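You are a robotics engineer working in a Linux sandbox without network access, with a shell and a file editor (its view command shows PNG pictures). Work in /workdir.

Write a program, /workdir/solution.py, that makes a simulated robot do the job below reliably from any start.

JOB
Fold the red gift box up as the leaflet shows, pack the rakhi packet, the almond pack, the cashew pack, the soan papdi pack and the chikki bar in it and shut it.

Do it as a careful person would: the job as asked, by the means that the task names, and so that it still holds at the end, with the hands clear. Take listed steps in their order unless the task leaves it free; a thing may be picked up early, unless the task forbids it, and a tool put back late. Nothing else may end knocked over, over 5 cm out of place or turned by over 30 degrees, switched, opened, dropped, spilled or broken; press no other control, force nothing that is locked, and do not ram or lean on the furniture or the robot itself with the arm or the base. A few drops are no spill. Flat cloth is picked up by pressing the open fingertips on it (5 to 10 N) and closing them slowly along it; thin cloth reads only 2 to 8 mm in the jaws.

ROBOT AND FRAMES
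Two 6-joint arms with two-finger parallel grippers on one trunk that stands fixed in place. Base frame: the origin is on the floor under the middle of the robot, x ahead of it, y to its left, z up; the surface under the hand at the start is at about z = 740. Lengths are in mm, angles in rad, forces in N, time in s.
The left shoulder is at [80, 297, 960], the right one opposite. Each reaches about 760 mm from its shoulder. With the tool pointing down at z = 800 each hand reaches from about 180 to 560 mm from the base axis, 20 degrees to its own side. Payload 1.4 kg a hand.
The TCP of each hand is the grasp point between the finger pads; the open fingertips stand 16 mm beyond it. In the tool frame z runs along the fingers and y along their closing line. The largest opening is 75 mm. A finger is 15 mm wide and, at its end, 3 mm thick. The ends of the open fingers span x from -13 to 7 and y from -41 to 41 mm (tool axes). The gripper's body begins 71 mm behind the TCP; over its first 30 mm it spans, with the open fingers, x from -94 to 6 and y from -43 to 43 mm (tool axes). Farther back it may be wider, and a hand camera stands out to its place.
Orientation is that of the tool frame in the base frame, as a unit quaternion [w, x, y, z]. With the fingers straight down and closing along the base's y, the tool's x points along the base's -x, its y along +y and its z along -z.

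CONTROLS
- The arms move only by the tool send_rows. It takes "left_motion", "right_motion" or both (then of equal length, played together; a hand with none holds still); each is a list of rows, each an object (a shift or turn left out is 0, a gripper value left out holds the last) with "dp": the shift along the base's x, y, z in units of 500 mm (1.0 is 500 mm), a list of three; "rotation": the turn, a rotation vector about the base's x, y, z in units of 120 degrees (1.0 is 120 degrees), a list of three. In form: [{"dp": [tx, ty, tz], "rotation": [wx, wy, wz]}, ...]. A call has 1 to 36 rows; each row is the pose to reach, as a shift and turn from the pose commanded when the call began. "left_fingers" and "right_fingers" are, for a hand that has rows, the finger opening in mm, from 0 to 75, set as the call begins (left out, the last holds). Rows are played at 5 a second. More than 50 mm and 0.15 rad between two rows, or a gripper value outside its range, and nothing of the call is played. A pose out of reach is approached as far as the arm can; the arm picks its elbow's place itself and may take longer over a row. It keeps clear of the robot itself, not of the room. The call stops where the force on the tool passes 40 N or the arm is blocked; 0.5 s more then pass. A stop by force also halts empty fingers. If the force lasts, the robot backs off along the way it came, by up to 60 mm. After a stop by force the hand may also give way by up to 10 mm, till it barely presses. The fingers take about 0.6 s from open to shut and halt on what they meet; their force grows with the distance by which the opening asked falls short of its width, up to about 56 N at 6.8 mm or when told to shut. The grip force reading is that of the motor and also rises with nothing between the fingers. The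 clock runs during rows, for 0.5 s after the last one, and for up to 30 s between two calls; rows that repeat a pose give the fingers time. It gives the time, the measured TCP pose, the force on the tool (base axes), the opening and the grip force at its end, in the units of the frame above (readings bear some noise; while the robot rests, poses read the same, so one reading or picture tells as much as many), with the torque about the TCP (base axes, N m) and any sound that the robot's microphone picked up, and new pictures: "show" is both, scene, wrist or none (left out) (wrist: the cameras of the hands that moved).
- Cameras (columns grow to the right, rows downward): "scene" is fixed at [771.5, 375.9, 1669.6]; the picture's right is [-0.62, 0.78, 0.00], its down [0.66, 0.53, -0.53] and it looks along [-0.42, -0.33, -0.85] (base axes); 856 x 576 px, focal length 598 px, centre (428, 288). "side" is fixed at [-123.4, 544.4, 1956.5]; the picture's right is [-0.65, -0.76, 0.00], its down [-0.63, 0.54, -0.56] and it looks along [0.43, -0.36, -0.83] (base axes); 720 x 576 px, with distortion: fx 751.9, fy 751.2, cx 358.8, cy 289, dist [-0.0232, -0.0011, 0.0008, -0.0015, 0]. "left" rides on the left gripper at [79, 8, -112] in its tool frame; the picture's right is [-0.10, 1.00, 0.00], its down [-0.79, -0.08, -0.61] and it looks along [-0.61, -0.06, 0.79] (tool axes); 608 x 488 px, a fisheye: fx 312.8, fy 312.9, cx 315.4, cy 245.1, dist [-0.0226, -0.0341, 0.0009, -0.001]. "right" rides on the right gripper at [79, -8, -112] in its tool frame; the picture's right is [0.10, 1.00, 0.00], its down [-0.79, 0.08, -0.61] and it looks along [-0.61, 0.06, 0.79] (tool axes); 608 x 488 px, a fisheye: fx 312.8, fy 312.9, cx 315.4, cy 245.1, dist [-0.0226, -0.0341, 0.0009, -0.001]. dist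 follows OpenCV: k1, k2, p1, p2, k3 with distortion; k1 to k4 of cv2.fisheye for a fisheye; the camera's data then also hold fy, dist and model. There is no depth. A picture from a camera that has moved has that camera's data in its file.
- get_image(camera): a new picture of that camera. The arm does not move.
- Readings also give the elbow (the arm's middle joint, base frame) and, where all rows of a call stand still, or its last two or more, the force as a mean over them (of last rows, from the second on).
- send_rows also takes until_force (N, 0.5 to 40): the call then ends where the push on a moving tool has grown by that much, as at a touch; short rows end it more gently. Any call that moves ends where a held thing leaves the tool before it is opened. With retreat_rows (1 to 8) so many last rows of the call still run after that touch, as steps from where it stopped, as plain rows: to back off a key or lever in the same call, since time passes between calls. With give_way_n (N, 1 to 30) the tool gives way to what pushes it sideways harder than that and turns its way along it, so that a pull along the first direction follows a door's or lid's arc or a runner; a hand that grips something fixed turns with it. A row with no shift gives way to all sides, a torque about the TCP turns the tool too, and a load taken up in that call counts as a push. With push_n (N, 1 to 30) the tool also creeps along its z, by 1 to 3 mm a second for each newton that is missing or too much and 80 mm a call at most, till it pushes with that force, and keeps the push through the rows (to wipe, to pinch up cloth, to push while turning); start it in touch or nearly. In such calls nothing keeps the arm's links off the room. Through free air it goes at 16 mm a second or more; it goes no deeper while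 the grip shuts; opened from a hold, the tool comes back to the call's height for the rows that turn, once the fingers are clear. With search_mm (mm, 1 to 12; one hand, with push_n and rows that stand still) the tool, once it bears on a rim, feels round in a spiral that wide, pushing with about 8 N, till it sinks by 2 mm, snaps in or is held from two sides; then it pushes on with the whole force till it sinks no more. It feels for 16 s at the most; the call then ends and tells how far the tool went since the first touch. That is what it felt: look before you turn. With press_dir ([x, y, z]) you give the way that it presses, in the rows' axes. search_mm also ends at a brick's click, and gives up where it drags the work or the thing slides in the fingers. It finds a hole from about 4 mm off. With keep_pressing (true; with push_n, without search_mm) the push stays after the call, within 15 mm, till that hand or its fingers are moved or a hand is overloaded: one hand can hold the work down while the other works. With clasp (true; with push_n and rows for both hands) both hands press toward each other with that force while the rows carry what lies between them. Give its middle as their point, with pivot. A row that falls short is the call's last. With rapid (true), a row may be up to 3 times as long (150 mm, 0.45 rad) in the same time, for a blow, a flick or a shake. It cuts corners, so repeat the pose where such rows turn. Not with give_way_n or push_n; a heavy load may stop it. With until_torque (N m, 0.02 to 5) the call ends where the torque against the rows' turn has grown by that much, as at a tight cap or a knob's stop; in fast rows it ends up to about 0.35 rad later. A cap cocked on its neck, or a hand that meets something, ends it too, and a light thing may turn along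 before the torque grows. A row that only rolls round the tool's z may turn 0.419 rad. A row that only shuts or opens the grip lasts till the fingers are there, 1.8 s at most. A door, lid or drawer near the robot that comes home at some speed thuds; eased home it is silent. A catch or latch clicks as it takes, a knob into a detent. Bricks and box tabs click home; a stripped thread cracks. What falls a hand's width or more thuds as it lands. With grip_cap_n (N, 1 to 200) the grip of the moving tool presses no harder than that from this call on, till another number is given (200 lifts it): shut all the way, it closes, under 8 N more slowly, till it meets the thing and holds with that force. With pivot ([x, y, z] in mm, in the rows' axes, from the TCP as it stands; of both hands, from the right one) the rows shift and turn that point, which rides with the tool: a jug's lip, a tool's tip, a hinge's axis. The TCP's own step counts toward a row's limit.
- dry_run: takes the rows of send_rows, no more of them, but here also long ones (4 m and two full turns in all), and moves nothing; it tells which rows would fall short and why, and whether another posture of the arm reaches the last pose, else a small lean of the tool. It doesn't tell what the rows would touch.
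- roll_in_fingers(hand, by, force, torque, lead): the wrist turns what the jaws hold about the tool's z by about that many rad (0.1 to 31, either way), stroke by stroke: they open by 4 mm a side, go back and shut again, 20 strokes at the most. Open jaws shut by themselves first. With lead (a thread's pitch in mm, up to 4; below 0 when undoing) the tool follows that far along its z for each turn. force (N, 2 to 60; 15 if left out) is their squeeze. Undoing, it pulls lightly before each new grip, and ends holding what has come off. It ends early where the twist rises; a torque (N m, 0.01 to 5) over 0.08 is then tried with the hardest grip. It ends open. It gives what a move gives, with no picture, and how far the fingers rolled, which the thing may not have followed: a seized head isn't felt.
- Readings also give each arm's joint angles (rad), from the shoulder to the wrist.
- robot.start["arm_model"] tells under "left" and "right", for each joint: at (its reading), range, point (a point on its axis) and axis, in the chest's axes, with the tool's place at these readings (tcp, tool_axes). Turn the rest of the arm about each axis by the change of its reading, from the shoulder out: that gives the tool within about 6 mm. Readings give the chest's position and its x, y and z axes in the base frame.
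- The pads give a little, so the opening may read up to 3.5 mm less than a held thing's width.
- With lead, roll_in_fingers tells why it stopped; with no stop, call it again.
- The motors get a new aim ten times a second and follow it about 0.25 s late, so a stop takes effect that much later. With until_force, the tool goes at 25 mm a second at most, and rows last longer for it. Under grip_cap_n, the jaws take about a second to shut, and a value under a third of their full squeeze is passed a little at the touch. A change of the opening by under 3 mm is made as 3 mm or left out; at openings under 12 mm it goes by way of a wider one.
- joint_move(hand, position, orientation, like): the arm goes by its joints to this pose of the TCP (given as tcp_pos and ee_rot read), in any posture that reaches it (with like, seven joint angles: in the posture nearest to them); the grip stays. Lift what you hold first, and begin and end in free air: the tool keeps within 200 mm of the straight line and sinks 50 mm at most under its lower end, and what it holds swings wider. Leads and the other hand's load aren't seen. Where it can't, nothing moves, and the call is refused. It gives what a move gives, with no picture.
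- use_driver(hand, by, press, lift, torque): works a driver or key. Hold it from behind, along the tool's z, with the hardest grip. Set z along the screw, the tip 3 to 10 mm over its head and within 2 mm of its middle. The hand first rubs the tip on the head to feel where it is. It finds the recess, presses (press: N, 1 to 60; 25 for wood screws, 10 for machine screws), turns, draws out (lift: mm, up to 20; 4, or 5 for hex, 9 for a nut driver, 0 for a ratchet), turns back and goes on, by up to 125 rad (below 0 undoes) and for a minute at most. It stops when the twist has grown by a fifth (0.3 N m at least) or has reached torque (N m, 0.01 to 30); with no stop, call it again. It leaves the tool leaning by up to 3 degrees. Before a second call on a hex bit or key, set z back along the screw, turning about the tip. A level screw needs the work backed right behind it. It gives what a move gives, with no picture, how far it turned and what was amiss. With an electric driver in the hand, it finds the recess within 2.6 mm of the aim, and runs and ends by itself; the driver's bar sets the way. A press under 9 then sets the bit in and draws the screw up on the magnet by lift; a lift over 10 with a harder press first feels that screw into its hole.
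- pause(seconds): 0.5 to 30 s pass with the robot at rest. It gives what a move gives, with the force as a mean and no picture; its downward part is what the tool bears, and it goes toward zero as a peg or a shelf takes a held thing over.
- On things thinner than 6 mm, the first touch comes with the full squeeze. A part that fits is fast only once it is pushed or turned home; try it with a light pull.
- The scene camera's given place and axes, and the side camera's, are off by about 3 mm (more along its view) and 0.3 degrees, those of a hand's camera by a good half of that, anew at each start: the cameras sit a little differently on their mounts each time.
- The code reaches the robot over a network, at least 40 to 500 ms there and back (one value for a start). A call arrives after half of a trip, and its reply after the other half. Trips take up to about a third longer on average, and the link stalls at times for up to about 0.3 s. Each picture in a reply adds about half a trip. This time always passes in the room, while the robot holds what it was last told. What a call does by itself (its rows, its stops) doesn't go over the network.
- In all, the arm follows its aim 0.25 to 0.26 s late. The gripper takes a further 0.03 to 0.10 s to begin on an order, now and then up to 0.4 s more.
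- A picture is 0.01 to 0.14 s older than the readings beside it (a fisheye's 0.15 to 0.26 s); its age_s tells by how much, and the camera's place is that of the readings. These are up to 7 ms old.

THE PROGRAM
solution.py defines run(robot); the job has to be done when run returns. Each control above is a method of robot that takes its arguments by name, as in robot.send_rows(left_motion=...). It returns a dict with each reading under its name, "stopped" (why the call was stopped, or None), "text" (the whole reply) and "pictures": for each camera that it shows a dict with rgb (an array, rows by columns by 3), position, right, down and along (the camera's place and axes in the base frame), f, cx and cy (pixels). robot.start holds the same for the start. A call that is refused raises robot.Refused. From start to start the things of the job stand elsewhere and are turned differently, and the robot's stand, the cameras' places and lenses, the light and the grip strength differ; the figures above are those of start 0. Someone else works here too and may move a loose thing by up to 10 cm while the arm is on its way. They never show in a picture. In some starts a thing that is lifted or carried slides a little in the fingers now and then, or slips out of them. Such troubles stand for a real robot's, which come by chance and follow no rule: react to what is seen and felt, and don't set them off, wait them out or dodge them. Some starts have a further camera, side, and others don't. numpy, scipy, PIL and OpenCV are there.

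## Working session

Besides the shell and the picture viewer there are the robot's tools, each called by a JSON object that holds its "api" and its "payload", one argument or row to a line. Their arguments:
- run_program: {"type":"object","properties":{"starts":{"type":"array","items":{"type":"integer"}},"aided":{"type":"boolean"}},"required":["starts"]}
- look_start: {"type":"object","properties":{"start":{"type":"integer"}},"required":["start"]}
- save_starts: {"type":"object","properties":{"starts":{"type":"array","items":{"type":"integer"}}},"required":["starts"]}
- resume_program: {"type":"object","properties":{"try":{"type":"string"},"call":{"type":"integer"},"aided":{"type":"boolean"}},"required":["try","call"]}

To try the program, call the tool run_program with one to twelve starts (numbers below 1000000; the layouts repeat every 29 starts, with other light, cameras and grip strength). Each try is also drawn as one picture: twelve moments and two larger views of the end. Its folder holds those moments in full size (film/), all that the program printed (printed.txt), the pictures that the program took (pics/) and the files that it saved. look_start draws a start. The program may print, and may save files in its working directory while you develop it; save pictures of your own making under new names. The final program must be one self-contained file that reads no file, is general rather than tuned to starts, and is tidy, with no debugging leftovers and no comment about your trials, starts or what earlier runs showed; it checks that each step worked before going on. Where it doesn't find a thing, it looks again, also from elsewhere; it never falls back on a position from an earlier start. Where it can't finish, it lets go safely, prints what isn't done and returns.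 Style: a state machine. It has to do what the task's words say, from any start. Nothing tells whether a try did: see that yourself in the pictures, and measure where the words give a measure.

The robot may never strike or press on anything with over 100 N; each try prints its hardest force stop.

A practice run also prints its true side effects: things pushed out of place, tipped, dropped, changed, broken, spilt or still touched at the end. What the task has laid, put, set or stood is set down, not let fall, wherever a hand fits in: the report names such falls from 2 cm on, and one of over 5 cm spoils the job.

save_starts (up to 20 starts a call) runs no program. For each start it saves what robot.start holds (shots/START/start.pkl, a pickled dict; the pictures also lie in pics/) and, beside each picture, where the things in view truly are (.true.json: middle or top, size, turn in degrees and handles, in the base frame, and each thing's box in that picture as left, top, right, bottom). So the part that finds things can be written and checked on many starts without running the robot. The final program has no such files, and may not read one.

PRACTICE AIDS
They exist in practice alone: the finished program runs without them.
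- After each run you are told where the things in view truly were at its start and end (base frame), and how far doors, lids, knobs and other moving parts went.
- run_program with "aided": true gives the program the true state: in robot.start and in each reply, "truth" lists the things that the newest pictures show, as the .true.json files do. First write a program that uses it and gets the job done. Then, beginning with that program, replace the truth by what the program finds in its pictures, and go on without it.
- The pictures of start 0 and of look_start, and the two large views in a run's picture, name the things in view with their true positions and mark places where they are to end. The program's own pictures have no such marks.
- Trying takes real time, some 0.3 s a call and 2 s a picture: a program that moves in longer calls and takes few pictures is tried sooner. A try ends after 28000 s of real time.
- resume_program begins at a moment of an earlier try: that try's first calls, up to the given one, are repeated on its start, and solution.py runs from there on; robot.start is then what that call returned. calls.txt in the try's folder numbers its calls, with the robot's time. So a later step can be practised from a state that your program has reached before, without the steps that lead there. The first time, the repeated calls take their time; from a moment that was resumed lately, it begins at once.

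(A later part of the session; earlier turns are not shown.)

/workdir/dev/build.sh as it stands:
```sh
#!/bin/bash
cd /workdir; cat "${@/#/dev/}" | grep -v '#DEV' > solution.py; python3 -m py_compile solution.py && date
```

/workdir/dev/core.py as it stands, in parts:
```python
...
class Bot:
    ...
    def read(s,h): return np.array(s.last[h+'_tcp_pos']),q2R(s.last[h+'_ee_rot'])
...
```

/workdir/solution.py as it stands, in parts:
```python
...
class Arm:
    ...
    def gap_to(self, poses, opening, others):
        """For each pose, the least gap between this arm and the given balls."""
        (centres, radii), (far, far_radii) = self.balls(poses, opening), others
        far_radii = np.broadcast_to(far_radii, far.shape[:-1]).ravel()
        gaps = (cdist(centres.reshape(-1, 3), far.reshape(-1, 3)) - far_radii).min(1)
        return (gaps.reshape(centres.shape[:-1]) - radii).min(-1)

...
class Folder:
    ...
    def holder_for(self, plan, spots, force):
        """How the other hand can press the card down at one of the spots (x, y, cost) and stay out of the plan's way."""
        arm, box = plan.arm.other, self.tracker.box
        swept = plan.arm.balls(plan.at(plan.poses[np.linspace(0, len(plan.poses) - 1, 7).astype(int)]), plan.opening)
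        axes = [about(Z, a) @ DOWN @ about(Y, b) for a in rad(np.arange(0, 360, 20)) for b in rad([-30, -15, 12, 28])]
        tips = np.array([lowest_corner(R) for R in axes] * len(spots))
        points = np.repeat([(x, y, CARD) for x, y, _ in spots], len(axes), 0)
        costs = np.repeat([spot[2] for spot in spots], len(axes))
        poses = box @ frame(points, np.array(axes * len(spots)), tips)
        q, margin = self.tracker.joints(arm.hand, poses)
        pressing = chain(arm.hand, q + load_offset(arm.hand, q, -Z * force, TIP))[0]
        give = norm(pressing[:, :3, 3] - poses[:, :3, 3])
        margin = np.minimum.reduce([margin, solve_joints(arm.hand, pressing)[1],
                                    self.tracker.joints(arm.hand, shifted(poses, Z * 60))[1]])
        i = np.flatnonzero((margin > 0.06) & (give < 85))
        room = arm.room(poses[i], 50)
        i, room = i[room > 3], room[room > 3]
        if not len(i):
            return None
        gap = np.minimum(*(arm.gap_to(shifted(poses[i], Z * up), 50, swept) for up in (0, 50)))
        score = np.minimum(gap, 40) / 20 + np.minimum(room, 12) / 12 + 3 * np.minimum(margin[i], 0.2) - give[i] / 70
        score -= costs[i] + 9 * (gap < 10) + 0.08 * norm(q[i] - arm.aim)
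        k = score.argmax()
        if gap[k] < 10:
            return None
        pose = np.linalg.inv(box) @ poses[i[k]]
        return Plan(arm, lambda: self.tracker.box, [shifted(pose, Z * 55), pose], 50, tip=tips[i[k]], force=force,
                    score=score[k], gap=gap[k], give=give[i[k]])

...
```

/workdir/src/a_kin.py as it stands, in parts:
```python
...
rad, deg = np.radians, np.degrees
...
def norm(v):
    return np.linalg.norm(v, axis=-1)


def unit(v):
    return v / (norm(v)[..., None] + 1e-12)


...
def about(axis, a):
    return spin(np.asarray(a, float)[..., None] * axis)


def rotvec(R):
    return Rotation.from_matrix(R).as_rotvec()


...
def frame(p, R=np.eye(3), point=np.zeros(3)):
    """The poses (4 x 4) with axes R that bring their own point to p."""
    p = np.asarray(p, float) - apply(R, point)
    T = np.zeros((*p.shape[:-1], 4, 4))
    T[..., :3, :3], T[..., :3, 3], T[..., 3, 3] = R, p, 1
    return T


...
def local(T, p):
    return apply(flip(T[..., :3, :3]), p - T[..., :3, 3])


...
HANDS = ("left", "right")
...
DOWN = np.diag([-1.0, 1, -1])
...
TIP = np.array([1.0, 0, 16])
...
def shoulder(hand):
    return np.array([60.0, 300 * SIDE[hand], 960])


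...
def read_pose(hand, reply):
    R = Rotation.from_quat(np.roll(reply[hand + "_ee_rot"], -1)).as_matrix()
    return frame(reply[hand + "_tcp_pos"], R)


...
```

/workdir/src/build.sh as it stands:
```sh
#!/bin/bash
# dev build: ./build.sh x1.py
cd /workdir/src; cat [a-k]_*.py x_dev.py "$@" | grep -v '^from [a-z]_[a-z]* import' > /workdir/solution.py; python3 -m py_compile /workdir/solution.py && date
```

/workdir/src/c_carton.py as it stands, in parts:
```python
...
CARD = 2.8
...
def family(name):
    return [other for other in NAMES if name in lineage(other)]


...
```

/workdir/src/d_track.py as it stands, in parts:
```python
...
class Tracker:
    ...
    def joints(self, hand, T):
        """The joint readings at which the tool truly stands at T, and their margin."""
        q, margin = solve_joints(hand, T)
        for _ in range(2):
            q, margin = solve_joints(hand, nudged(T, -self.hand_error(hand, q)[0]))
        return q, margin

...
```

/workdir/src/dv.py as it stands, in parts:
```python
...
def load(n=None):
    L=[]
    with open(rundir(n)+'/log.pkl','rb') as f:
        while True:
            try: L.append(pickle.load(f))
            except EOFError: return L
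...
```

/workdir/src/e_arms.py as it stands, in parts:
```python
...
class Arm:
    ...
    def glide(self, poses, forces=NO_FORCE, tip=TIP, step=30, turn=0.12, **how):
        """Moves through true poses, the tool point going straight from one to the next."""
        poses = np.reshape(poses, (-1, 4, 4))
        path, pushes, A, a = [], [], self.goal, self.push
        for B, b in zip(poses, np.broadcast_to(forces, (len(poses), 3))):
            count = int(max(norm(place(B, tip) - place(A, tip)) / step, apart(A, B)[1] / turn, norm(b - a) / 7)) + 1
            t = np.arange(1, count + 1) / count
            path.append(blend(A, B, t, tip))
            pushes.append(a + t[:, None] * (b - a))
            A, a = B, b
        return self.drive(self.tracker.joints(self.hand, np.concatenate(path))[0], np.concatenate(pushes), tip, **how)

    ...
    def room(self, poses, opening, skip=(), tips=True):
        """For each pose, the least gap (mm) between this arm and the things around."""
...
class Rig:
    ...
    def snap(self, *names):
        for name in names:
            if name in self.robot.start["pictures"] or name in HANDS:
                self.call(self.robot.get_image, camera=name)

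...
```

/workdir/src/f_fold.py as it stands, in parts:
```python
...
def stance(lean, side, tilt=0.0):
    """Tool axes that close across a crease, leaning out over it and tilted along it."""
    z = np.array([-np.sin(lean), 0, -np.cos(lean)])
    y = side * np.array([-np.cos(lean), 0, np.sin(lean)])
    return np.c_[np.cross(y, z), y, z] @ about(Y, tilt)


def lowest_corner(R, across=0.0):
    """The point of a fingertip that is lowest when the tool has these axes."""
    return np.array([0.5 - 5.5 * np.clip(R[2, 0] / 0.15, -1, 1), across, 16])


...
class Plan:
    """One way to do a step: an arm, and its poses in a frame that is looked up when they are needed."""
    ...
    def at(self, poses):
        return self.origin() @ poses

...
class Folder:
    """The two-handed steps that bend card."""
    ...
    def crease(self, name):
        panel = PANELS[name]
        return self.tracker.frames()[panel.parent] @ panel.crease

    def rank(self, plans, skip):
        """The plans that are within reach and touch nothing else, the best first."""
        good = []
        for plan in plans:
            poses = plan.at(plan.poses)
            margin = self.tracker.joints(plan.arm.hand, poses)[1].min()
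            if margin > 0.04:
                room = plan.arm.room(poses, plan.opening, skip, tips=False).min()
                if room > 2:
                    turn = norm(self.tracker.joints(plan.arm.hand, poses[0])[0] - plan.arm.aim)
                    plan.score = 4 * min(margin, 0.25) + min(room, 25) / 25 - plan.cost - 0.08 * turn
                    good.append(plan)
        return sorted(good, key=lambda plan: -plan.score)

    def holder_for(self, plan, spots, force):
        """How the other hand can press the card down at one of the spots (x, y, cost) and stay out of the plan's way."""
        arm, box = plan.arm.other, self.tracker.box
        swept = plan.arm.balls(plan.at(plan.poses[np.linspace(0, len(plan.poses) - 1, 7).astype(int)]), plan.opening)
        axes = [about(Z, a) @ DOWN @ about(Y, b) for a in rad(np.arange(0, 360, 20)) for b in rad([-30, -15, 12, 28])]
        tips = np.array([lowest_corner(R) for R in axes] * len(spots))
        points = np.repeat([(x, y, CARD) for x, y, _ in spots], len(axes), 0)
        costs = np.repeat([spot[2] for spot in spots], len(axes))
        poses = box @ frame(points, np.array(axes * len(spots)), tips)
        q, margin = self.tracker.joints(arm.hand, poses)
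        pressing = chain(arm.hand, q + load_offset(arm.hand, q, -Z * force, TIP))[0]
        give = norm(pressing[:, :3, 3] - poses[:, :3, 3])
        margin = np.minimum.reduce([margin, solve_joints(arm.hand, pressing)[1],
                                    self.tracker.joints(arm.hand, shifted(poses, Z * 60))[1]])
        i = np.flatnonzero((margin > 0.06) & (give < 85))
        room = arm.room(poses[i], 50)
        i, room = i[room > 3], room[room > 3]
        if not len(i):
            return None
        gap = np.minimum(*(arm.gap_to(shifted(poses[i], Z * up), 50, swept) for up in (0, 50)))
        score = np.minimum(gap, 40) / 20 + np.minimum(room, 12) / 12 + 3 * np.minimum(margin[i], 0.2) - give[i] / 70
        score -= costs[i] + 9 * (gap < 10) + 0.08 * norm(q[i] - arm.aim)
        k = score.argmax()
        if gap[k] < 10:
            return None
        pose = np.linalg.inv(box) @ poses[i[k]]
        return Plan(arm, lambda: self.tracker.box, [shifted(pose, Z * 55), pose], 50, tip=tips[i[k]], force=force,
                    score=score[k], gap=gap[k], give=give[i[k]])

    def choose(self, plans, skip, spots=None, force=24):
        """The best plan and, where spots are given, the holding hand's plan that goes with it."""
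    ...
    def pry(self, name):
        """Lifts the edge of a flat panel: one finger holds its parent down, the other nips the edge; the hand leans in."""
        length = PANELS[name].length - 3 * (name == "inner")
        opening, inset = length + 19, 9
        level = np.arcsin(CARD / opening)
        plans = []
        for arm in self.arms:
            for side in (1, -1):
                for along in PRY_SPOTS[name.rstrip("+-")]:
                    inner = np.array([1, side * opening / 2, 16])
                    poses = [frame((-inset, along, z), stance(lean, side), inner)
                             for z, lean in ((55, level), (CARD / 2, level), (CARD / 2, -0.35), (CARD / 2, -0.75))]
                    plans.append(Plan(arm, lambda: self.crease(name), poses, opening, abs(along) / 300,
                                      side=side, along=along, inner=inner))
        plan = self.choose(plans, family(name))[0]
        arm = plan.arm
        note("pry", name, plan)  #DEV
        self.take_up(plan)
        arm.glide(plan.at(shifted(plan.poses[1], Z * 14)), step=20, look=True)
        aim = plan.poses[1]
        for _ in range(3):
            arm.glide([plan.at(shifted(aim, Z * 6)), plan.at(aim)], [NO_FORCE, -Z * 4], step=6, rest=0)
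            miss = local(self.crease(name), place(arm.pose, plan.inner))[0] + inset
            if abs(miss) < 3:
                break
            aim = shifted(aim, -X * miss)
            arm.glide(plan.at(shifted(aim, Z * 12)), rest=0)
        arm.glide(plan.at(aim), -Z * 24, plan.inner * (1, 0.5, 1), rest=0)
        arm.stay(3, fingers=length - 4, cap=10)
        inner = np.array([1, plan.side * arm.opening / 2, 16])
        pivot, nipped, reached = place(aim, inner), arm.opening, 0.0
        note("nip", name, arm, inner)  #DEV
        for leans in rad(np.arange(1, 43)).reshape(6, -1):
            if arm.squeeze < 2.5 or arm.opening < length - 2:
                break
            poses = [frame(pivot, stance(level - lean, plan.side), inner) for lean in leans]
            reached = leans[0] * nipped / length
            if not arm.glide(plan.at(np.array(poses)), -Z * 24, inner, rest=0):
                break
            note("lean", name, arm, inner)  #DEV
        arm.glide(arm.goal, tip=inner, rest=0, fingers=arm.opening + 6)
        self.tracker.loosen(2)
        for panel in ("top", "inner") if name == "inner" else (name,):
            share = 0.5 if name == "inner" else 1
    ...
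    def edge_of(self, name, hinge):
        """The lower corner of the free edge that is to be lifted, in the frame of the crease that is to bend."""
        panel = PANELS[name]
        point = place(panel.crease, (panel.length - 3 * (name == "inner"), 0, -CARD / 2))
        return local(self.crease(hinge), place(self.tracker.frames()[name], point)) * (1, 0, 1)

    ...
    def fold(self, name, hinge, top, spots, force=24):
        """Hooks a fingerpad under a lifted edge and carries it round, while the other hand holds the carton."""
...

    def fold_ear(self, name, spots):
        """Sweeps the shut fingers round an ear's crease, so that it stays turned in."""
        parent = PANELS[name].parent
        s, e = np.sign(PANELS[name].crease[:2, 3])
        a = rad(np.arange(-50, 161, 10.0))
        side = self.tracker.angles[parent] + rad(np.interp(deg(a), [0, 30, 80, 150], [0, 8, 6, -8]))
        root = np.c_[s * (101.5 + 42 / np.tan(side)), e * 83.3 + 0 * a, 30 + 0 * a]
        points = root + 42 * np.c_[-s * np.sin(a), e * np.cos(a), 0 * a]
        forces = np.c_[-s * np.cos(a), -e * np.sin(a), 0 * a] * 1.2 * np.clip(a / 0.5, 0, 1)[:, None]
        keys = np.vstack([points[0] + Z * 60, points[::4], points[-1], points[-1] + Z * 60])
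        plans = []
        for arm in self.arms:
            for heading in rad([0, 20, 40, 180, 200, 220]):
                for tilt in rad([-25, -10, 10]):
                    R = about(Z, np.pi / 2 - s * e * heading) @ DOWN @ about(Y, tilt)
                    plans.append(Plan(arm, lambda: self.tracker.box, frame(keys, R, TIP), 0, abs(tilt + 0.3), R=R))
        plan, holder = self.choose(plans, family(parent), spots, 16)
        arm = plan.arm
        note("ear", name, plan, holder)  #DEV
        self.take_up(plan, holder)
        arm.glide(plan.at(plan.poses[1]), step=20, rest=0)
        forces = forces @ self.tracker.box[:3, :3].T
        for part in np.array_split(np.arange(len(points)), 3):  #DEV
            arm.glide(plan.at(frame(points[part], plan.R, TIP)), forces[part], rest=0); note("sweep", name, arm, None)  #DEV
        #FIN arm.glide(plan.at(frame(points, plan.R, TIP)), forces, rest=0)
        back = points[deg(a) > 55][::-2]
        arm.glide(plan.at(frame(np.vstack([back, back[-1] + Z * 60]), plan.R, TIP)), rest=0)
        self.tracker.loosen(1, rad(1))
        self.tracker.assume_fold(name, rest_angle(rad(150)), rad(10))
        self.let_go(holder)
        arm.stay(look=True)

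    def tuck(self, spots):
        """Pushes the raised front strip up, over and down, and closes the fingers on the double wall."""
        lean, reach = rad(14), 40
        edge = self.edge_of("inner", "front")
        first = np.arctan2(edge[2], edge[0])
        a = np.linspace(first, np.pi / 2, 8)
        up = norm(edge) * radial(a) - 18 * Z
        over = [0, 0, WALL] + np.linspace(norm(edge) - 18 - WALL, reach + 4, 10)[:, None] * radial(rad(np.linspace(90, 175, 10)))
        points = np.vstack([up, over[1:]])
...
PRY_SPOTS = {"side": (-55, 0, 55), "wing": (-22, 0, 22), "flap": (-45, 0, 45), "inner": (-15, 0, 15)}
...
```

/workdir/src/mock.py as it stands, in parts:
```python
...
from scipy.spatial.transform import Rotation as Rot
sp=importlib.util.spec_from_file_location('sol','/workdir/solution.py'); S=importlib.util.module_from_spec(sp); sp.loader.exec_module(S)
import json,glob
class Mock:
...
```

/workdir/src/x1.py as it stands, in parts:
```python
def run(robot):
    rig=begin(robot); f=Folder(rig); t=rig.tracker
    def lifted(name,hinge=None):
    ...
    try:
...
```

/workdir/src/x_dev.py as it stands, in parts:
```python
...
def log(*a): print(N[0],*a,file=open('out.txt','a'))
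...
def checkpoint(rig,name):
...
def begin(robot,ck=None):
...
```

```bash
cd /workdir/src; python3 - <<'E'
s=open('f_fold.py').read()
s=s.replace('''                for along in PRY_SPOTS[name.rstrip("+-")]:
                    inner = np.array([1, side * opening / 2, 16])
                    poses = [frame((-inset, along, z), stance(lean, side), inner)
                             for z, lean in ((55, level), (CARD / 2, level), (CARD / 2, -0.35), (CARD / 2, -0.75))]
                    plans.append(Plan(arm, lambda: self.crease(name), poses, opening, abs(along) / 300,
                                      side=side, along=along, inner=inner))
''','''                for along in PRY_SPOTS[name.rstrip("+-")]:
                    for tilt in rad([-12, 0, 12]):
                        inner = lowest_corner(stance(0, side, tilt), side * opening / 2)
                        poses = [frame((-inset, along, z), stance(lean, side, tilt), inner)
                                 for z, lean in ((50, level), (CARD / 2, level), (CARD / 2, -0.35), (CARD / 2, -0.75))]
                        plans.append(Plan(arm, lambda: self.crease(name), poses, opening,
                                          abs(along) / 300 + 5 * abs(tilt), side=side, tilt=tilt, inner=inner))
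''')
s=s.replace("inner = np.array([1, plan.side * arm.opening / 2, 16])","inner = plan.inner * (1, arm.opening / opening, 1)")
s=s.replace("stance(level - lean, plan.side), inner)","stance(level - lean, plan.side, plan.tilt), inner)")
s=s.replace("if margin > 0.04:","if margin > 0.02:")
open('f_fold.py','w').write(s)
E
./build.sh x1.py; python3 mock.py 12; grep -E 't=|TROUB|CHECK' /tmp/m/out.txt | cut -c1-250
```

```text
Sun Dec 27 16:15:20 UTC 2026
the hands cannot get at side-
cpu 2.0987722873687744
0 t=0 PRY side- left score 0.20 at [-129.  -52.   18.] z [0.0, -0.21, -0.98] x [-0.2, 1.0, -0.2] 
13 t=25 FOLD side- left score 0.86 at [-133.  -52.   27.] z [-0.07, -0.49, -0.87] x [-0.2, 0.9, -0.5] | right score 1.50 at [36. 59. 19.] z [-0.21, 0.03, -0.98] x [-1.0, 0.2, 0.2] gap 25 give 83
25 CHECKPOINT side- side-=73 | truth 
25 t=48 PRY side+ left score 1.12 at [129. -54.  17.] z [0.04, 0.01, -1.0] x [-0.2, 1.0, 0.0] 
39 t=75 FOLD side+ right score 0.85 at [133.  52.  27.] z [0.07, 0.49, -0.87] x [0.2, -0.9, -0.5] | left score 1.73 at [  2. -60.  19.] z [-0.2, -0.04, -0.98] x [-1.0, -0.2, 0.2] gap 25 give 71
51 CHECKPOINT side+ side+=73 side-=73 | truth 
51 t=101 EAR fore- left score 1.37 at [-145. -109.   46.] z [0.09, 0.15, -0.98] x [-0.5, -0.9, -0.2] | right score 2.85 at [ 41. 169.  20.] z [-0.17, 0.2, -0.97] x [0.6, -0.7, -0.3] gap 69 give 47
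61 CHECKPOINT fore- side+=73 side-=73 fore-=80 | truth 
61 t=120 EAR fore+ left score 1.25 at [ 146. -112.   46.] z [0.03, -0.17, -0.98] x [-0.2, 1.0, -0.2] | right score 2.91 at [ 41. 169.  20.] z [-0.17, 0.2, -0.97] x [0.6, -0.7, -0.3] gap 62 give 47
71 CHECKPOINT fore+ side+=73 fore+=80 side-=73 fore-=80 | truth 
71 TROUBLE the hands cannot get at side-
```

```bash
cd /workdir/src; python3 - <<'E'
s=open('f_fold.py').read()
s=s.replace("e * 83.3 + 0 * a, 30 + 0 * a]","e * 83.3 + 0 * a, 42 + 0 * a]")
s=s.replace('''            for heading in rad([0, 20, 40, 180, 200, 220]):
                for tilt in rad([-25, -10, 10]):
                    R = about(Z, np.pi / 2 - s * e * heading) @ DOWN @ about(Y, tilt)
                    plans.append(Plan(arm, lambda: self.tracker.box, frame(keys, R, TIP), 0, abs(tilt + 0.3), R=R))
''','''            home = unit(np.cross(Z, local(self.tracker.box, shoulder(arm.hand)) - root[0]))
            for heading in rad([-10, 20, 50, 170, 200, 230]):
                for lean in rad([0, 14, 28]):
                    R = about(home, lean) @ about(Z, np.pi / 2 - s * e * heading) @ DOWN @ about(Y, rad(-8))
                    plans.append(Plan(arm, lambda: self.tracker.box, frame(keys, R, peg), 0, 1.5 * lean, R=R))
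''')
s=s.replace('''        a = rad(np.arange(-50, 161, 10.0))''','''        a, peg = rad(np.arange(-50, 161, 10.0)), np.array([-2.0, 0, 4])''')
i=s.index('def fold_ear'); j=s.index('def tuck')
s=s[:i]+s[i:j].replace("plan.R, TIP)","plan.R, peg)").replace("forces[part], rest","forces[part], peg, rest").replace("forces, rest","forces, peg, rest")+s[j:]
s=s.replace("self.choose(plans, family(parent), spots, 16)","self.choose(plans, [name] + family(parent), spots, 16)")
open('f_fold.py','w').write(s)
E
./build.sh x1.py; python3 mock.py 12; grep -E 't=|TROUB' /tmp/m/out.txt | tail -7| cut -c1-250
```

```text
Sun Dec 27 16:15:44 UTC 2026
the hands cannot get at front
cpu 2.946016311645508
61 t=121 EAR fore+ left score 1.38 at [ 146. -113.   46.] z [0.0, -0.14, -0.99] x [-0.0, 1.0, -0.1] | right score 2.97 at [ 41. 171.  19.] z [-0.13, -0.16, -0.98] x [-0.6, -0.8, 0.2] gap 53 give 43
71 t=142 EAR aft- right score 0.74 at [-145.  113.   45.] z [0.38, 0.38, -0.84] x [0.1, -0.9, -0.4] | left score 3.02 at [  41. -169.   20.] z [-0.09, -0.24, -0.97] x [0.3, 0.9, -0.3] gap 96 give 36
81 t=161 EAR aft+ right score 1.50 at [146. 113.  46.] z [-0.05, 0.13, -0.99] x [0.3, -0.9, -0.1] | left score 3.06 at [  39. -172.   20.] z [-0.17, -0.47, -0.87] x [0.3, 0.8, -0.5] gap 86 give 35
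92 t=180 PRY inner left score -0.09 at [  12. -174.   18.] z [0.21, -0.0, -0.98] x [-1.0, -0.2, -0.2] 
105 t=206 FOLD inner left score 1.40 at [  -0. -178.   22.] z [0.03, -0.17, -0.98] x [-1.0, -0.2, 0.0] | right score 1.02 at [36. 54. 19.] z [-0.21, 0.03, -0.98] x [-1.0, 0.2, 0.2] gap 28 give 84
117 CHECKPOINT strip front=42 top=4 inner=4 side+=73 fore+=80 aft+=80 side-=73 fore-=80 aft-=80 | truth 
117 TROUBLE the hands cannot get at front
```

```bash
cd /workdir/src; cat > t2.py <<'E'
from mock import *
os.chdir('/tmp/m')
R0=S.Folder.rank; H0=S.Folder.holder_for
def rank(self,plans,skip):
    if skip[0]==sys.argv[1] and len(skip)==int(sys.argv[2]):
      for p in plans:
        P=p.at(p.poses); q,m=self.tracker.joints(p.arm.hand,P); print(p.arm.hand,(m*100).round(),p.arm.room(P,p.opening,skip,tips=False))
    return R0(self,plans,skip)
S.Folder.rank=rank
S.run(Mock(12))
E
python3 t2.py front 5
```

```text
left [-101. -101.  -95.  -83.  -70.  -64.  -61.  -61.  -69.] [14. 14. 14. 14. 14. 14. 14. 14. 14.]
left [-87. -87. -80. -65. -51. -44. -41. -41. -50.] [14. 14. 14. 14. 14. 14. 14. 14. 14.]
left [-73. -73. -65. -50. -36. -29. -26. -26. -35.] [14.  14.  14.  14.  14.  14.  14.  14.  12.3]
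left [77. 68. 69. 78. 86. 90. 89. 89. 78.] [14. 14. 14. 14. 14. 14. 14. 14. 14.]
left [ 74.  90.  91.  84.  82.  85.  93.  93. 106.] [14. 14. 14. 14. 14. 14. 14. 14. 14.]
left [31. 44. 45. 38. 36. 39. 45. 45. 56.] [14.  14.  14.  14.  14.  14.  14.  14.  12.3]
right [-200. -193. -179. -152. -122. -103.  -90.  -90. -109.] [-7.6 -7.5 -5.   0.9  7.7 11.9 14.  14.   7.9]
right [-151. -143. -128.  -99.  -66.  -46.  -32.  -32.  -52.] [-18.2 -18.2 -15.8 -10.   -3.4   0.8   3.2   3.2  -2.2]
right [-101.  -94.  -78.  -46.  -12.  -16.  -17.  -17.  -13.] [-28.4 -28.4 -26.2 -20.6 -14.1  -9.4  -6.8  -6.8 -13.2]
right [-154. -146. -131. -102.  -70.  -49.  -34.  -34.  -54.] [-13.  -12.9 -10.5  -4.7   2.    6.2   8.7   8.7   3.2]
right [-202. -195. -181. -154. -124. -105.  -93.  -93. -111.] [-2.5 -5.3  0.1  6.1 12.9 14.  14.  14.  14. ]
right [-244. -239. -226. -200. -173. -156. -146. -146. -164.] [ 6.8  2.3  0.6 14.  14.  14.   9.4  9.4 -6. ]
the hands cannot get at front
```

```bash
cd /workdir/src; python3 - <<'E'
s=open('/workdir/solution.py').read()
s=s.replace("        room = arm.room(poses[i], 50)\n","        room = arm.room(poses[i], 50)\n        if hasattr(plan,'side'): print('margin ok',(margin>.06).sum(),'give ok',len(i),'room',np.sort(room)[::-1][:8],np.sort(arm.gap_to(poses[i],50,swept)[room>3])[::-1][:5])\n")
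open('/workdir/solution.py','w').write(s)
E
python3 mock.py 12
```

```text
margin ok 191 give ok 1 room [14.] [-26.6]
margin ok 191 give ok 1 room [14.] [-18.7]
margin ok 191 give ok 1 room [14.] [-26.2]
the hands cannot get at front
cpu 2.996645450592041
```

```bash
cd /workdir/src; python3 - <<'E'
from dv import *
for run in (11,12,13,14,15,16,18):
  try: L=load(run)
  except Exception as e: continue
  best={}
  for d in L:
    if 'time_s' not in d: continue
    for h in HANDS:
        g=np.array(d['cmd'][h][0])-d[h+'_tcp_pos']; a=norm(rotvec(d['cmd'][h][1]@read_pose(h,d)[:3,:3].T))
        if norm(g)>best.get(h,(0,))[0]: best[h]=(norm(g).round(),g,round(a,2),d[h+'_contact_force'],d['n'])
    if d.get('stopped'): print('   ',run,d['n'],d['tag'],d['stopped'],d['left_contact_force'],d['right_contact_force'])
  print(run,best)
E
```

```text
    11 7 id stopped in row 4 (right hand): the force on the tool passed its limit at 41 N (the readings are from after the stop); the commanded pose is now the measured one [-0.7, -0.1, 0.1] [-2.0, 1.2, 3.9]
    11 42 id stopped in row 7 (right hand): the arm was blocked (hand on something outside); the commanded pose is now the measured one [0.3, 0.1, -0.2] [-5.1, 1.7, 0.6]
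11 {'left': (np.float64(0.0), array([0.1, 0. , 0. ]), np.float64(0.0), [0.6, 0.6, 0.0], 53), 'right': (np.float64(54.0), array([  5.6,  36.1, -39.2]), np.float64(0.18), [0.1, -4.6, 29.9], 22)}
12 {'left': (np.float64(0.0), array([0. , 0.1, 0. ]), np.float64(0.0), [0.4, 0.1, 1.2], 47), 'right': (np.float64(40.0), array([  6.7,  -1.2, -39.1]), np.float64(0.04), [-0.8, 0.5, 13.7], 45)}
13 {'left': (np.float64(0.0), array([0. , 0.1, 0. ]), np.float64(0.0), [0.9, 0.6, -0.8], 81), 'right': (np.float64(42.0), array([ 10.3,  -0.5, -40.4]), np.float64(0.05), [0.7, 1.2, 13.9], 25)}
14 {'left': (np.float64(56.0), array([-55.2,  -7.9,   8.9]), np.float64(0.21), [8.6, 1.2, -3.0], 15), 'right': (np.float64(115.0), array([-70.9, -61.4, -66.3]), np.float64(0.34), [0.6, 0.5, 22.0], 4)}
15 {'left': (np.float64(59.0), array([-57.1,  -8.9,  10.3]), np.float64(0.23), [10.2, 2.0, -3.0], 15), 'right': (np.float64(142.0), array([-91. , -79.9, -74.3]), np.float64(0.43), [0.8, 0.1, 27.4], 9)}
16 {'left': (np.float64(106.0), array([-64.3,  33.5, -77.6]), np.float64(0.27), [0.1, -0.3, 22.8], 14), 'right': (np.float64(145.0), array([-90.6, -81.2, -78.3]), np.float64(0.43), [1.0, 0.4, 26.3], 19)}
18 {'left': (np.float64(134.0), array([-94.6,  33.2, -89.4]), np.float64(0.39), [1.4, -1.3, 25.9], 33), 'right': (np.float64(139.0), array([-88.7, -77.4, -73.3]), np.float64(0.42), [0.8, 0.4, 25.7], 40)}
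```

```bash
cd /workdir/src; sed -i 's/(give < 85)/(give < 150)/; s#- give\[i\] / 70#- give[i] / 150#' f_fold.py; sed -i 's#norm(b - a) / 7)) + 1#norm(b - a) / (3 if norm(b) > norm(a) else 6))) + 1#' e_arms.py
cat > x1.py <<'E'
def run(robot):
    rig=begin(robot); f=Folder(rig); t=rig.tracker
    def lifted(name,hinge=None):
        for i in range(3):
            if f.edge_of(name,hinge or name)[2]>7: return
            f.pry(name)
    try:
        lifted('inner','front'); checkpoint(rig,'pried')
        for s,n in((-1,'side-'),(1,'side+')):
            lifted(n); f.fold(n,n,rad(138),[(-s*x,y,0) for x in(0,35) for y in(-60,0,60)]); rig.snap('scene'); checkpoint(rig,n)
        for n in('fore-','fore+','aft-','aft+'):
            f.fold_ear(n,[(x,y,0) for x in(-40,0,40) for y in((40,115,170) if 'fore' in n else (-40,-110))]); checkpoint(rig,n)
        rig.snap('scene')
        f.fold('inner','front',rad(85),[(x,y,0) for x in(-35,0,35) for y in(30,55)]); rig.snap('scene'); checkpoint(rig,'strip')
        f.tuck([(x,y,0) for x in(-20,0,20) for y in(50,65)]); rig.snap('scene'); checkpoint(rig,'tuck')
    except Trouble as e: log('TROUBLE',e); print(e)
E
./build.sh x1.py; python3 mock.py 12; grep -E 't=|TROUB' /tmp/m/out.txt | cut -c1-250
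```

```text
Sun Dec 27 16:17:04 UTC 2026
cpu 3.3984100818634033
0 t=0 PRY inner left score 1.48 at [  -0. -173.   17.] z [0.01, -0.04, -1.0] x [-1.0, -0.2, 0.0] 
13 t=25 PRY side- left score 0.19 at [-129.  -52.   18.] z [0.0, -0.21, -0.98] x [-0.2, 1.0, -0.2] 
26 t=51 FOLD side- left score 0.86 at [-133.  -52.   27.] z [-0.07, -0.49, -0.87] x [-0.2, 0.9, -0.5] | right score 2.79 at [36. 59. 19.] z [-0.13, 0.16, -0.98] x [-0.6, 0.7, 0.2] gap 44 give 97
38 t=75 PRY side+ left score 1.12 at [129. -54.  17.] z [0.04, 0.01, -1.0] x [-0.2, 1.0, 0.0] 
52 t=103 FOLD side+ right score 0.85 at [133.  52.  27.] z [0.07, 0.49, -0.87] x [0.2, -0.9, -0.5] | left score 2.35 at [-36. -62.  20.] z [-0.17, -0.47, -0.87] x [0.3, 0.8, -0.5] gap 29 give 90
64 t=129 EAR fore- left score 1.49 at [-147. -113.   46.] z [-0.02, -0.14, -0.99] x [0.2, 1.0, -0.1] | right score 3.21 at [ 40. 168.  20.] z [-0.09, 0.24, -0.97] x [0.3, -0.9, -0.3] gap 94 give 50
74 t=148 EAR fore+ left score 1.46 at [ 146. -113.   46.] z [0.0, -0.14, -0.99] x [-0.0, 1.0, -0.1] | right score 3.26 at [ 41. 169.  20.] z [-0.17, 0.2, -0.97] x [0.6, -0.7, -0.3] gap 57 give 47
84 t=167 EAR aft- right score 0.77 at [-146.  113.   45.] z [0.32, 0.37, -0.87] x [0.6, -0.8, -0.1] | left score 3.20 at [  -1. -112.   20.] z [-0.17, -0.47, -0.87] x [0.3, 0.8, -0.5] gap 40 give 48
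94 t=187 EAR aft+ right score 1.50 at [146. 113.  46.] z [-0.05, 0.13, -0.99] x [0.3, -0.9, -0.1] | left score 3.26 at [  -1. -112.   20.] z [-0.17, -0.47, -0.87] x [0.3, 0.8, -0.5] gap 54 give 48
105 t=206 FOLD inner left score 1.28 at [  -0. -178.   22.] z [0.03, -0.17, -0.98] x [-1.0, -0.2, 0.0] | right score 2.19 at [36. 57. 20.] z [0.17, 0.47, -0.87] x [-0.3, -0.8, -0.5] gap 32 give 138
117 CHECKPOINT strip front=42 top=4 inner=4 side+=73 fore+=80 aft+=80 side-=73 fore-=80 aft-=80 | truth 
117 t=230 TUCK front left score 1.53 at [  -0. -210.   73.] z [0.04, -0.24, -0.97] x [-1.0, -0.2, 0.0] | right score 2.84 at [18. 64. 20.] z [0.22, 0.13, -0.97] x [-0.8, -0.5, -0.3] gap 43 give 104
136 CHECKPOINT tuck front=90 top=90 inner=90 side+=90 fore+=90 aft+=80 side-=90 fore-=90 aft-=80 | truth 
```

{"api": "run_program", "payload": {
  "starts": [12],
  "aided": true
}}

```text
start 12: the program ran to its end; ended at 323 s after 144 calls; force stops 0; side effects: none; picture: runs/020_start12/film.png
truly, at the start (base frame, mm): red gift box middle [408.0, 62.0, 742.0], turned -170.0 degrees; rakhi packet middle [321.0, 450.0, 748.0], turned -17.0 degrees; red gift box inside top [408.0, 61.0, 743.0], turned -170.0 degrees; almond pack middle [437.0, 437.0, 750.0], turned -163.0 degrees; cashew pack middle [535.0, 453.0, 750.0], turned -93.0 degrees; soan papdi pack middle [339.0, 312.0, 750.0], turned -61.0 degrees; chikki bar middle [442.0, -360.0, 748.0], turned -114.0 degrees; red gift box inner wall middle [377.0, 232.0, 742.0], turned to 0.0 degrees (shut 90.0, open 0.0); red gift box right lid wing middle [333.0, -180.0, 742.0], turned to 0.0 degrees (shut 90.0, open 0.0); red gift box lid flap middle [466.0, -257.0, 742.0], turned to -0.0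 degrees (shut 90.0, open 0.0); red gift box wall top middle [382.0, 203.0, 742.0], turned to -0.0 degrees (shut 90.0, open 0.0); red gift box front wall middle [387.0, 174.0, 742.0], turned to -0.0 degrees (shut 90.0, open 0.0); red gift box right front ear middle [262.0, 150.0, 742.0], turned to -0.0 degrees (shut 90.0, open 0.0); red gift box lid middle [448.0, -155.0, 741.0], turned to 0.1 degrees (shut 90.0, open 0.0); red gift box left front ear middle [513.0, 196.0, 742.0], turned to -0.0 degrees (shut 90.0, open 0.0); red gift box right back ear middle [302.0, -72.0, 742.0], turned to -0.0 degrees (shut 90.0, open 0.0)
truly, at the end (base frame, mm): red gift box middle [404.0, 68.0, 741.0], turned -168.0 degrees; rakhi packet middle [321.0, 450.0, 748.0], turned -17.0 degrees; red gift box inside top [405.0, 66.0, 743.0], turned -168.0 degrees; almond pack middle [437.0, 437.0, 750.0], turned -163.0 degrees; cashew pack middle [535.0, 453.0, 750.0], turned -93.0 degrees; soan papdi pack middle [410.0, 340.0, 750.0], turned -61.0 degrees; chikki bar middle [442.0, -360.0, 748.0], turned -114.0 degrees; red gift box back wall middle [428.0, -43.0, 742.0], turned to 0.0 degrees (shut 90.0, open 0.0); red gift box right side middle [296.0, 44.0, 766.0], turned to 69.1 degrees (shut 90.0, open 0.0); red gift box right back ear middle [320.0, -65.0, 767.0], turned to 1.9 degrees (shut 90.0, open 0.0); red gift box inner wall middle [368.0, 236.0, 749.0], turned to 4.9 degrees (shut 90.0, open 0.0); red gift box wall top middle [374.0, 208.0, 742.0], turned to 9.3 degrees (shut 90.0, open 0.0); red gift box front wall middle [380.0, 179.0, 742.0], turned to 0.3 degrees (shut 90.0, open 0.0); red gift box left side middle [512.0, 91.0, 767.0], turned to 69.6 degrees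 (shut 90.0, open 0.0); red gift box left back ear middle [536.0, -19.0, 767.0], turned to 1.2 degrees (shut 90.0, open 0.0); red gift box right front ear middle [272.0, 154.0, 766.0], turned to 0.2 degrees (shut 90.0, open 0.0)
truly, parts that move: red gift box inner wall turns from 90 (shut) to 0 (open) degrees: 0 at the start, 0 to 20.8 on the way, 4.9 at the end; red gift box right lid wing turns from 90 (shut) to 0 (open) degrees: 0 at the start, 0 to 0.2 on the way, 0.2 at the end; red gift box lid flap turns from 90 (shut) to 0 (open) degrees: -0 at the start, -0 to -0 on the way, 0 at the end; red gift box wall top turns from 90 (shut) to 0 (open) degrees: -0 at the start, -0 to 28.3 on the way, 9.3 at the end; red gift box front wall turns from 90 (shut) to 0 (open) degrees: -0 at the start, -1.9 to 2 on the way, 0.3 at the end; red gift box right front ear turns from 90 (shut) to 0 (open) degrees: -0 at the start, -1.4 to 11.6 on the way, 0.2 at the end; red gift box lid turns from 90 (shut) to 0 (open) degrees: 0.1 at the start, -0.1 to 0.1 on the way, 0.1 at the end; red gift box left front ear turns from 90 (shut) to 0 (open) degrees: -0 at the start, -0.6 to 11.1 on the way, 2.4 at the end
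the hands cannot get at front
```

```bash
cd /workdir; cut -c1-175 runs/020_start12/out.txt | sed 's/  */ /g; s/\[ /[/g' | head -125
```

```text
0 see scene 0.99 321 [-0.4 -0.1] 0.4 
0 see side 0.99 325 [-0. 0.] 0.5 
0 see left 0.97 279 [-0.2 -0. ] 0.5 
0 see right 0.97 206 [-0.3 -0.1] 0.5 
0 t=0 PRY inner left score 1.48 at [-0. -173. 17.] z [0.01, -0.04, -1.0] x [-1.0, -0.2, 0.0] 
2 see left 0.92 133 [-0.4 -0. ] 0.5 
5 nip [-4.7 2.7 -2.1] aim [-6.7 -0. 1.3] w 66.3 g 7.2 F [0. -1. 28.] [407.0, 64.0] -170.0
6 lean [-9.3 1.9 -2.1] aim [-6.7 0. 1.3] w 57.8 g 10.4 F [1. 0. 25.] top=3 inner=2 [407.0, 64.0] -170.0
7 lean [-9.8 2. -2.1] aim [-6.7 0. 1.3] w 57.8 g 8.9 F [1. 0. 25.] top=7 inner=6 [407.0, 64.0] -170.0
8 lean [-13.8 1.7 -3.5] aim [-6.7 0. 1.3] w 48.5 g 0.1 F [-0. -1. 24.] [407.0, 64.0] -170.0
10 see left 0.96 135 [1.1 1.2] 0.7 
10 t=24 PRY inner left score 1.55 at [-0. -173. 18.] z [0.0, -0.01, -1.0] x [-1.0, -0.2, 0.0] 
12 see left 0.92 144 [0.3 1.4] 0.7 
15 nip [-5.7 2.8 -1.7] aim [-4.9 0. 1.2] w 62.7 g 6.4 F [0. -0. 25.] [407.0, 66.0] -169.0
16 lean [-8.5 2.9 -1.5] aim [-4.9 0. 1.2] w 57.1 g 11.5 F [1. -1. 25.] top=4 inner=3 [407.0, 66.0] -169.0
17 lean [-9. 3. -1.9] aim [-4.9 0. 1.2] w 56.8 g 9.9 F [1. -0. 25.] top=8 inner=7 [407.0, 66.0] -169.0
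18 lean [-9.2 2.8 -2. ] aim [-4.9 0. 1.2] w 56.4 g 7.6 F [1. 0. 25.] top=12 inner=11 [407.0, 66.0] -169.0
19 lean [-9.7 3.1 -2.6] aim [-4.9 0. 1.2] w 56.1 g 6.2 F [2. 1. 26.] top=16 inner=14 [407.0, 66.0] -169.0
20 lean [-9.7 3.4 -3. ] aim [-4.9 0. 1.2] w 55.1 g 7.6 F [1. 1. 25.] top=20 inner=17 [407.0, 66.0] -169.0
21 lean [-9.4 3.6 -3.6] aim [-4.9 0. 1.2] w 53.8 g 6.8 F [0. 0. 26.] top=24 inner=21 [407.0, 66.0] -169.0
23 see left 0.95 121 [-0.4 0.6] -0.1 
23 CHECKPOINT pried top=5 inner=6 | truth top=6 inner=4
23 t=54 PRY side- left score 0.54 at [-129. -54. 17.] z [-0.04, -0.01, -1.0] x [-0.2, 1.0, 0.0] 
25 see left 0.9 177 [-0.5 0.4] -0.2 
28 nip [-10.3 55.6 -4.9] aim [-5.1 55. 1.2] w 64.4 g 11.1 F [3. -2. 26.] [410.0, 67.0] -170.0
29 lean [-10.4 55.1 -3.7] aim [-5.1 55. 1.2] w 64.0 g 10.3 F [3. -1. 24.] side-=8 [410.0, 67.0] -170.0
30 lean [-12.2 55.7 -4.8] aim [-5.1 55. 1.2] w 63.4 g 6.9 F [3. -3. 24.] side-=16 [410.0, 67.0] -170.0
31 lean [-13.3 55.6 -5.1] aim [-5.1 55. 1.2] w 62.7 g 8.4 F [3. -1. 23.] side-=25 [410.0, 67.0] -170.0
32 lean [-15.3 56.3 -6. ] aim [-5.1 55. 1.2] w 61.7 g 9.5 F [2. -1. 25.] side-=33 [410.0, 67.0] -170.0
33 lean [-15.8 56.2 -7.3] aim [-5.1 55. 1.2] w 60.1 g 7.8 F [1. -2. 26.] side-=41 [410.0, 67.0] -170.0
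34 lean [-15.5 55.6 -8.5] aim [-5.1 55. 1.2] w 57.8 g 6.4 F [3. -1. 22.] side-=49 [410.0, 67.0] -170.0
36 see left 0.7 152 [-1.2 3. ] 0.7 side-=18/21
36 t=88 FOLD side- left score 0.94 at [-132. -52. 31.] z [-0.06, -0.49, -0.87] x [-0.2, 0.9, -0.5] | right score 2.77 at [36. 59. 19.] z [-0.14, 0.16, -0.98] x [-0.6, 0.7, 
40 see left 0.87 159 [-0.7 2.9] 0.6 
41 hook [42.3 50.6 3.3] aim [48.3 50. 6.7] w 74.9 g 0.5 F [9. -1. 0.] side-=26 [410.0, 67.0] -170.0
42 sweep [22.3 51.1 27.1] aim [28.3 50. 32.9] w 74.9 g 0.6 F [8. -1. -3.] side-=59 [410.0, 67.0] -170.0
43 sweep [-4.6 51.2 34.3] aim [-4.9 50. 41.9] w 74.9 g 0.8 F [8. -1. -2.] side-=95 [410.0, 67.0] -170.0
44 sweep [-24.8 51.5 25.3] aim [-31.4 50. 28.2] w 74.9 g 0.7 F [5. -1. 2.] side-=132 [409.0, 67.0] -170.0
45 more [-26.2 51.4 24.2] aim [-33.1 50. 26.2] w 74.9 g 0.9 F [6. -1. 2.] side-=134 [409.0, 67.0] -170.0
48 see left 0.95 182 [0.4 1.6] 0.7 
49 see scene 0.97 180 [0.2 0.3] 0.5 
49 CHECKPOINT side- top=6 inner=6 side-=69 | truth top=6 side-=70
49 t=114 PRY side+ left score 1.17 at [129. -54. 17.] z [0.04, 0.01, -1.0] x [-0.2, 1.0, 0.0] 
52 see left 0.95 153 [0.1 0.2] 0.5 
55 nip [-0.6 -58.3 -3.4] aim [-4.2 -55. 1.2] w 62.7 g 9.3 F [3. -0. 25.] [406.0, 67.0] -169.0
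56 lean [-6.9 -57.7 -2.8] aim [-4.2 -55. 1.2] w 49.2 g 0.0 F [-1. 0. 22.] [405.0, 67.0] -169.0
58 see left 0.83 149 [1.6 2.2] -0.0 
58 t=137 PRY side+ left score 1.37 at [129. -54. 17.] z [0.04, 0.01, -1.0] x [-0.2, 1.0, 0.0] 
60 see left 0.95 152 [1.1 1.8] -0.2 
63 nip [-2.5 -58.3 -3.7] aim [-4.1 -55. 1.2] w 62.4 g 10.1 F [1. 1. 24.] [404.0, 67.0] -169.0
64 lean [-9.4 -56.4 -3.1] aim [-4.1 -55. 1.2] w 49.8 g 0.9 F [-1. 1. 22.] [404.0, 67.0] -169.0
66 see left 0.81 151 [1.7 2.7] 0.1 
66 t=155 PRY side+ left score 1.37 at [129. -54. 17.] z [0.04, 0.01, -1.0] x [-0.2, 1.0, 0.0] 
68 see left 0.95 153 [1. 2.1] -0.1 
71 nip [-2.9 -57.3 -3.5] aim [-2.6 -55. 1.1] w 59.4 g 10.5 F [1. -1. 25.] [402.0, 66.0] -169.0
72 lean [-2.6 -58.1 -3.4] aim [-2.6 -55. 1.1] w 55.8 g 18.6 F [-0. 1. 24.] side+=7 [402.0, 66.0] -169.0
73 lean [-3.4 -57.3 -2.8] aim [-2.6 -55. 1.1] w 55.4 g 10.3 F [1. 1. 26.] side+=14 [402.0, 66.0] -169.0
74 lean [-3.4 -57.4 -2.9] aim [-2.6 -55. 1.1] w 55.1 g 7.4 F [2. -0. 25.] side+=22 [402.0, 66.0] -169.0
75 lean [-4.3 -57.3 -2.8] aim [-2.6 -55. 1.1] w 54.5 g 10.4 F [1. -1. 25.] side+=30 [402.0, 66.0] -169.0
76 lean [-5.2 -57.9 -3.3] aim [-2.6 -55. 1.1] w 53.8 g 6.8 F [2. -1. 25.] side+=37 [402.0, 66.0] -169.0
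77 lean [-4.8 -57.8 -3.8] aim [-2.6 -55. 1.1] w 52.8 g 5.4 F [1. -1. 25.] side+=44 [402.0, 66.0] -169.0
79 see left 0.8 130 [1.7 1.8] -0.1 
79 t=185 FOLD side+ right score 0.85 at [133. 52. 28.] z [0.06, 0.49, -0.87] x [0.2, -0.9, -0.5] | left score 2.36 at [-36. -62. 20.] z [-0.16, -0.47, -0.87] x [0.3, 0.8, -
83 see right 0.93 164 [1.4 1.6] -0.1 
84 hook [46.3 51.3 4.2] aim [49.3 50. 3.7] w 74.9 g 0.1 F [5. 1. 3.] side+=16 [402.0, 66.0] -169.0
85 sweep [30.6 51.4 30.2] aim [30.1 50. 31.7] w 74.9 g 0.2 F [4. -0. -3.] side+=48 [402.0, 66.0] -169.0
86 sweep [-5.5 51.7 43.1] aim [-4. 50. 42.] w 74.9 g 0.1 F [6. 1. 2.] side+=94 [402.0, 66.0] -169.0
87 sweep [-33.7 52.3 29.8] aim [-31.4 50. 28.2] w 74.9 g 0.0 F [6. 2. 4.] side+=135 [402.0, 66.0] -169.0
90 see right 0.99 140 [1.7 1.4] -0.0 
91 see scene 0.99 208 [-0.2 0.9] -0.1 
91 CHECKPOINT side+ top=6 inner=6 side+=68 side-=68 | truth top=6 inner=4 side+=69 side-=70
91 t=212 EAR fore- left score 1.49 at [-152. -113. 46.] z [-0.02, -0.14, -0.99] x [0.2, 1.0, -0.1] | right score 3.18 at [40. 168. 20.] z [-0.09, 0.24, -0.97] x [0.3, -0.9
96 sweep [-106.9 -122.4 31.5] aim [-100.4 -124. 29.7] w 0.0 g 40.2 F [-4. 1. -0.] side-=93 fore-=11 [402.0, 66.0] -169.0
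97 sweep [-91.5 -94.2 35.5] aim [-73.8 -84.5 29.7] w 0.0 g 39.9 F [-0. -4. 2.] side-=113 fore-=7 [402.0, 66.0] -169.0
98 sweep [-125.9 -45. 33.4] aim [-112.1 -45. 29.7] w 0.0 g 40.0 F [3. -2. 0.] side-=78 fore-=2 [402.0, 66.0] -169.0
101 see left 0.8 245 [2.2 0.6] -0.3 fore-=80/3
101 CHECKPOINT fore- top=6 inner=6 side+=68 side-=69 fore-=3 | truth top=6 inner=4 side-=70 fore-=3
101 t=233 EAR fore+ left score 1.17 at [150. -113. 46.] z [0.0, -0.14, -0.99] x [-0.0, 1.0, -0.1] | right score 3.22 at [41. 169. 20.] z [-0.17, 0.19, -0.97] x [0.6, -0.7
106 sweep [102.5 -127. 28.3] aim [99.7 -124. 29.7] w 0.0 g 39.8 F [2. -2. 1.] side+=88 fore+=12 [399.0, 67.0] -168.0
107 sweep [94.5 -104.1 26.3] aim [73.2 -84.6 29.7] w 0.0 g 39.3 F [4. -4. 2.] side+=105 fore+=10 [400.0, 67.0] -168.0
108 sweep [122.1 -52.4 28.6] aim [111.5 -45.1 29.7] w 0.0 g 39.8 F [-2. 2. -1.] side+=79 [400.0, 67.0] -168.0
111 see left 0.8 166 [0.3 1.4] 0.2 fore+=77/0
111 CHECKPOINT fore+ top=6 inner=6 side+=68 side-=69 fore-=3 aft-=-2 | truth top=6 inner=4 side+=69
111 t=253 EAR aft- right score 0.77 at [-149. 113. 45.] z [0.32, 0.37, -0.87] x [0.6, -0.8, -0.1] | left score 3.25 at [39. -112. 20.] z [-0.16, -0.47, -0.87] x [0.3, 0
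116 sweep [-111.8 117.1 38. ] aim [-104.9 121.8 31.1] w 0.0 g 33.3 F [-2. -0. 1.] side-=96 aft-=10 [402.0, 67.0] -169.0
117 sweep [-95.1 87.4 47.7] aim [-78.3 82.3 31.1] w 0.0 g 33.8 F [1. 4. 2.] side-=105 aft-=2 [402.0, 67.0] -169.0
118 sweep [-134.4 59.5 45.2] aim [-116.4 42.9 31.1] w 0.0 g 33.1 F [3. 2. 3.] side-=63 [403.0, 69.0] -168.0
121 see right 0.75 149 [2. 0.] 0.3 aft-=80/1
121 CHECKPOINT aft- top=6 inner=6 side+=68 side-=69 fore-=3 | truth top=6 inner=4 side+=69 side-=70 fore-=2
121 t=274 EAR aft+ right score 1.50 at [150. 113. 46.] z [-0.05, 0.13, -0.99] x [0.4, -0.9, -0.1] | left score 3.27 at [-1. -112. 20.] z [-0.16, -0.47, -0.87] x [0.3, 0.8
126 sweep [101.9 124.8 30.7] aim [99.7 124. 29.7] w 0.0 g 33.2 F [0. 1. 0.] side+=89 aft+=11 [402.0, 68.0] -169.0
127 sweep [94.8 101.2 27.7] aim [73.1 84.6 29.7] w 0.0 g 33.3 F [4. 4. 2.] side+=106 aft+=11 [402.0, 68.0] -169.0
128 sweep [121.6 50.3 27.4] aim [111.4 45.1 29.7] w 0.0 g 33.9 F [-3. -1. 1.] side+=82 aft+=3 [402.0, 68.0] -169.0
131 see right 0.82 144 [1.4 -0.6] -0.1 aft+=80/2
131 CHECKPOINT aft+ top=6 inner=6 side+=68 aft+=2 side-=69 fore-=2 aft-=2 | truth top=6 inner=4 side+=69 aft+=2 side-=70 fore-=2
132 see scene 0.98 196 [0.2 -0.3] 0.1 
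132 t=294 FOLD inner left score 1.04 at [-0. -178. 22.] z [0.04, -0.17, -0.98] x [-1.0, -0.2, 0.0] | right score 2.73 at [36. 54. 19.] z [-0.14, 0.15, -0.98] x [-0.7, 0.7,
136 see left 0.94 129 [0.2 -0.1] 0.2 
137 hook [104.6 -0. -1.7] aim [109.1 0. -1.2] w 74.9 g 1.5 F [3. 2. 2.] top=6 inner=5 side+=69 aft+=2 fore-=2 [404.0, 68.0] -168.0
138 sweep [88.2 0.5 40.9] aim [94.7 0. 44.9] w 74.9 g 1.5 F [2. -0. -4.] front=2 top=28 inner=20 side+=69 aft+=2 fore-=2 [404.0, 68.0] -168.0
139 sweep [42.8 -3.1 86. ] aim [53.9 0. 85.9] w 74.6 g 0.1 F [1. 3. -0.] top=9 inner=5 side+=69 aft+=2 fore-=2 [404.0, 68.0] -168.0
140 sweep [-12.1 -3.1 102.3] aim [-0.1 0. 100.7] w 74.6 g 0.0 F [3. 3. 1.] top=9 side+=69 aft+=2 side-=70 fore-=2 [404.0, 68.0] -168.0
143 see left 0.73 157 [0.2 -0.2] 0.3 front=47/0 top=6/9
144 see scene 0.97 148 [0. -0.1] 0.2 
144 CHECKPOINT strip top=9 inner=5 side+=68 aft+=2 side-=68 fore-=2 | truth top=9 inner=5 side+=69 aft+=2 side-=70
144 TROUBLE the hands cannot get at front
```

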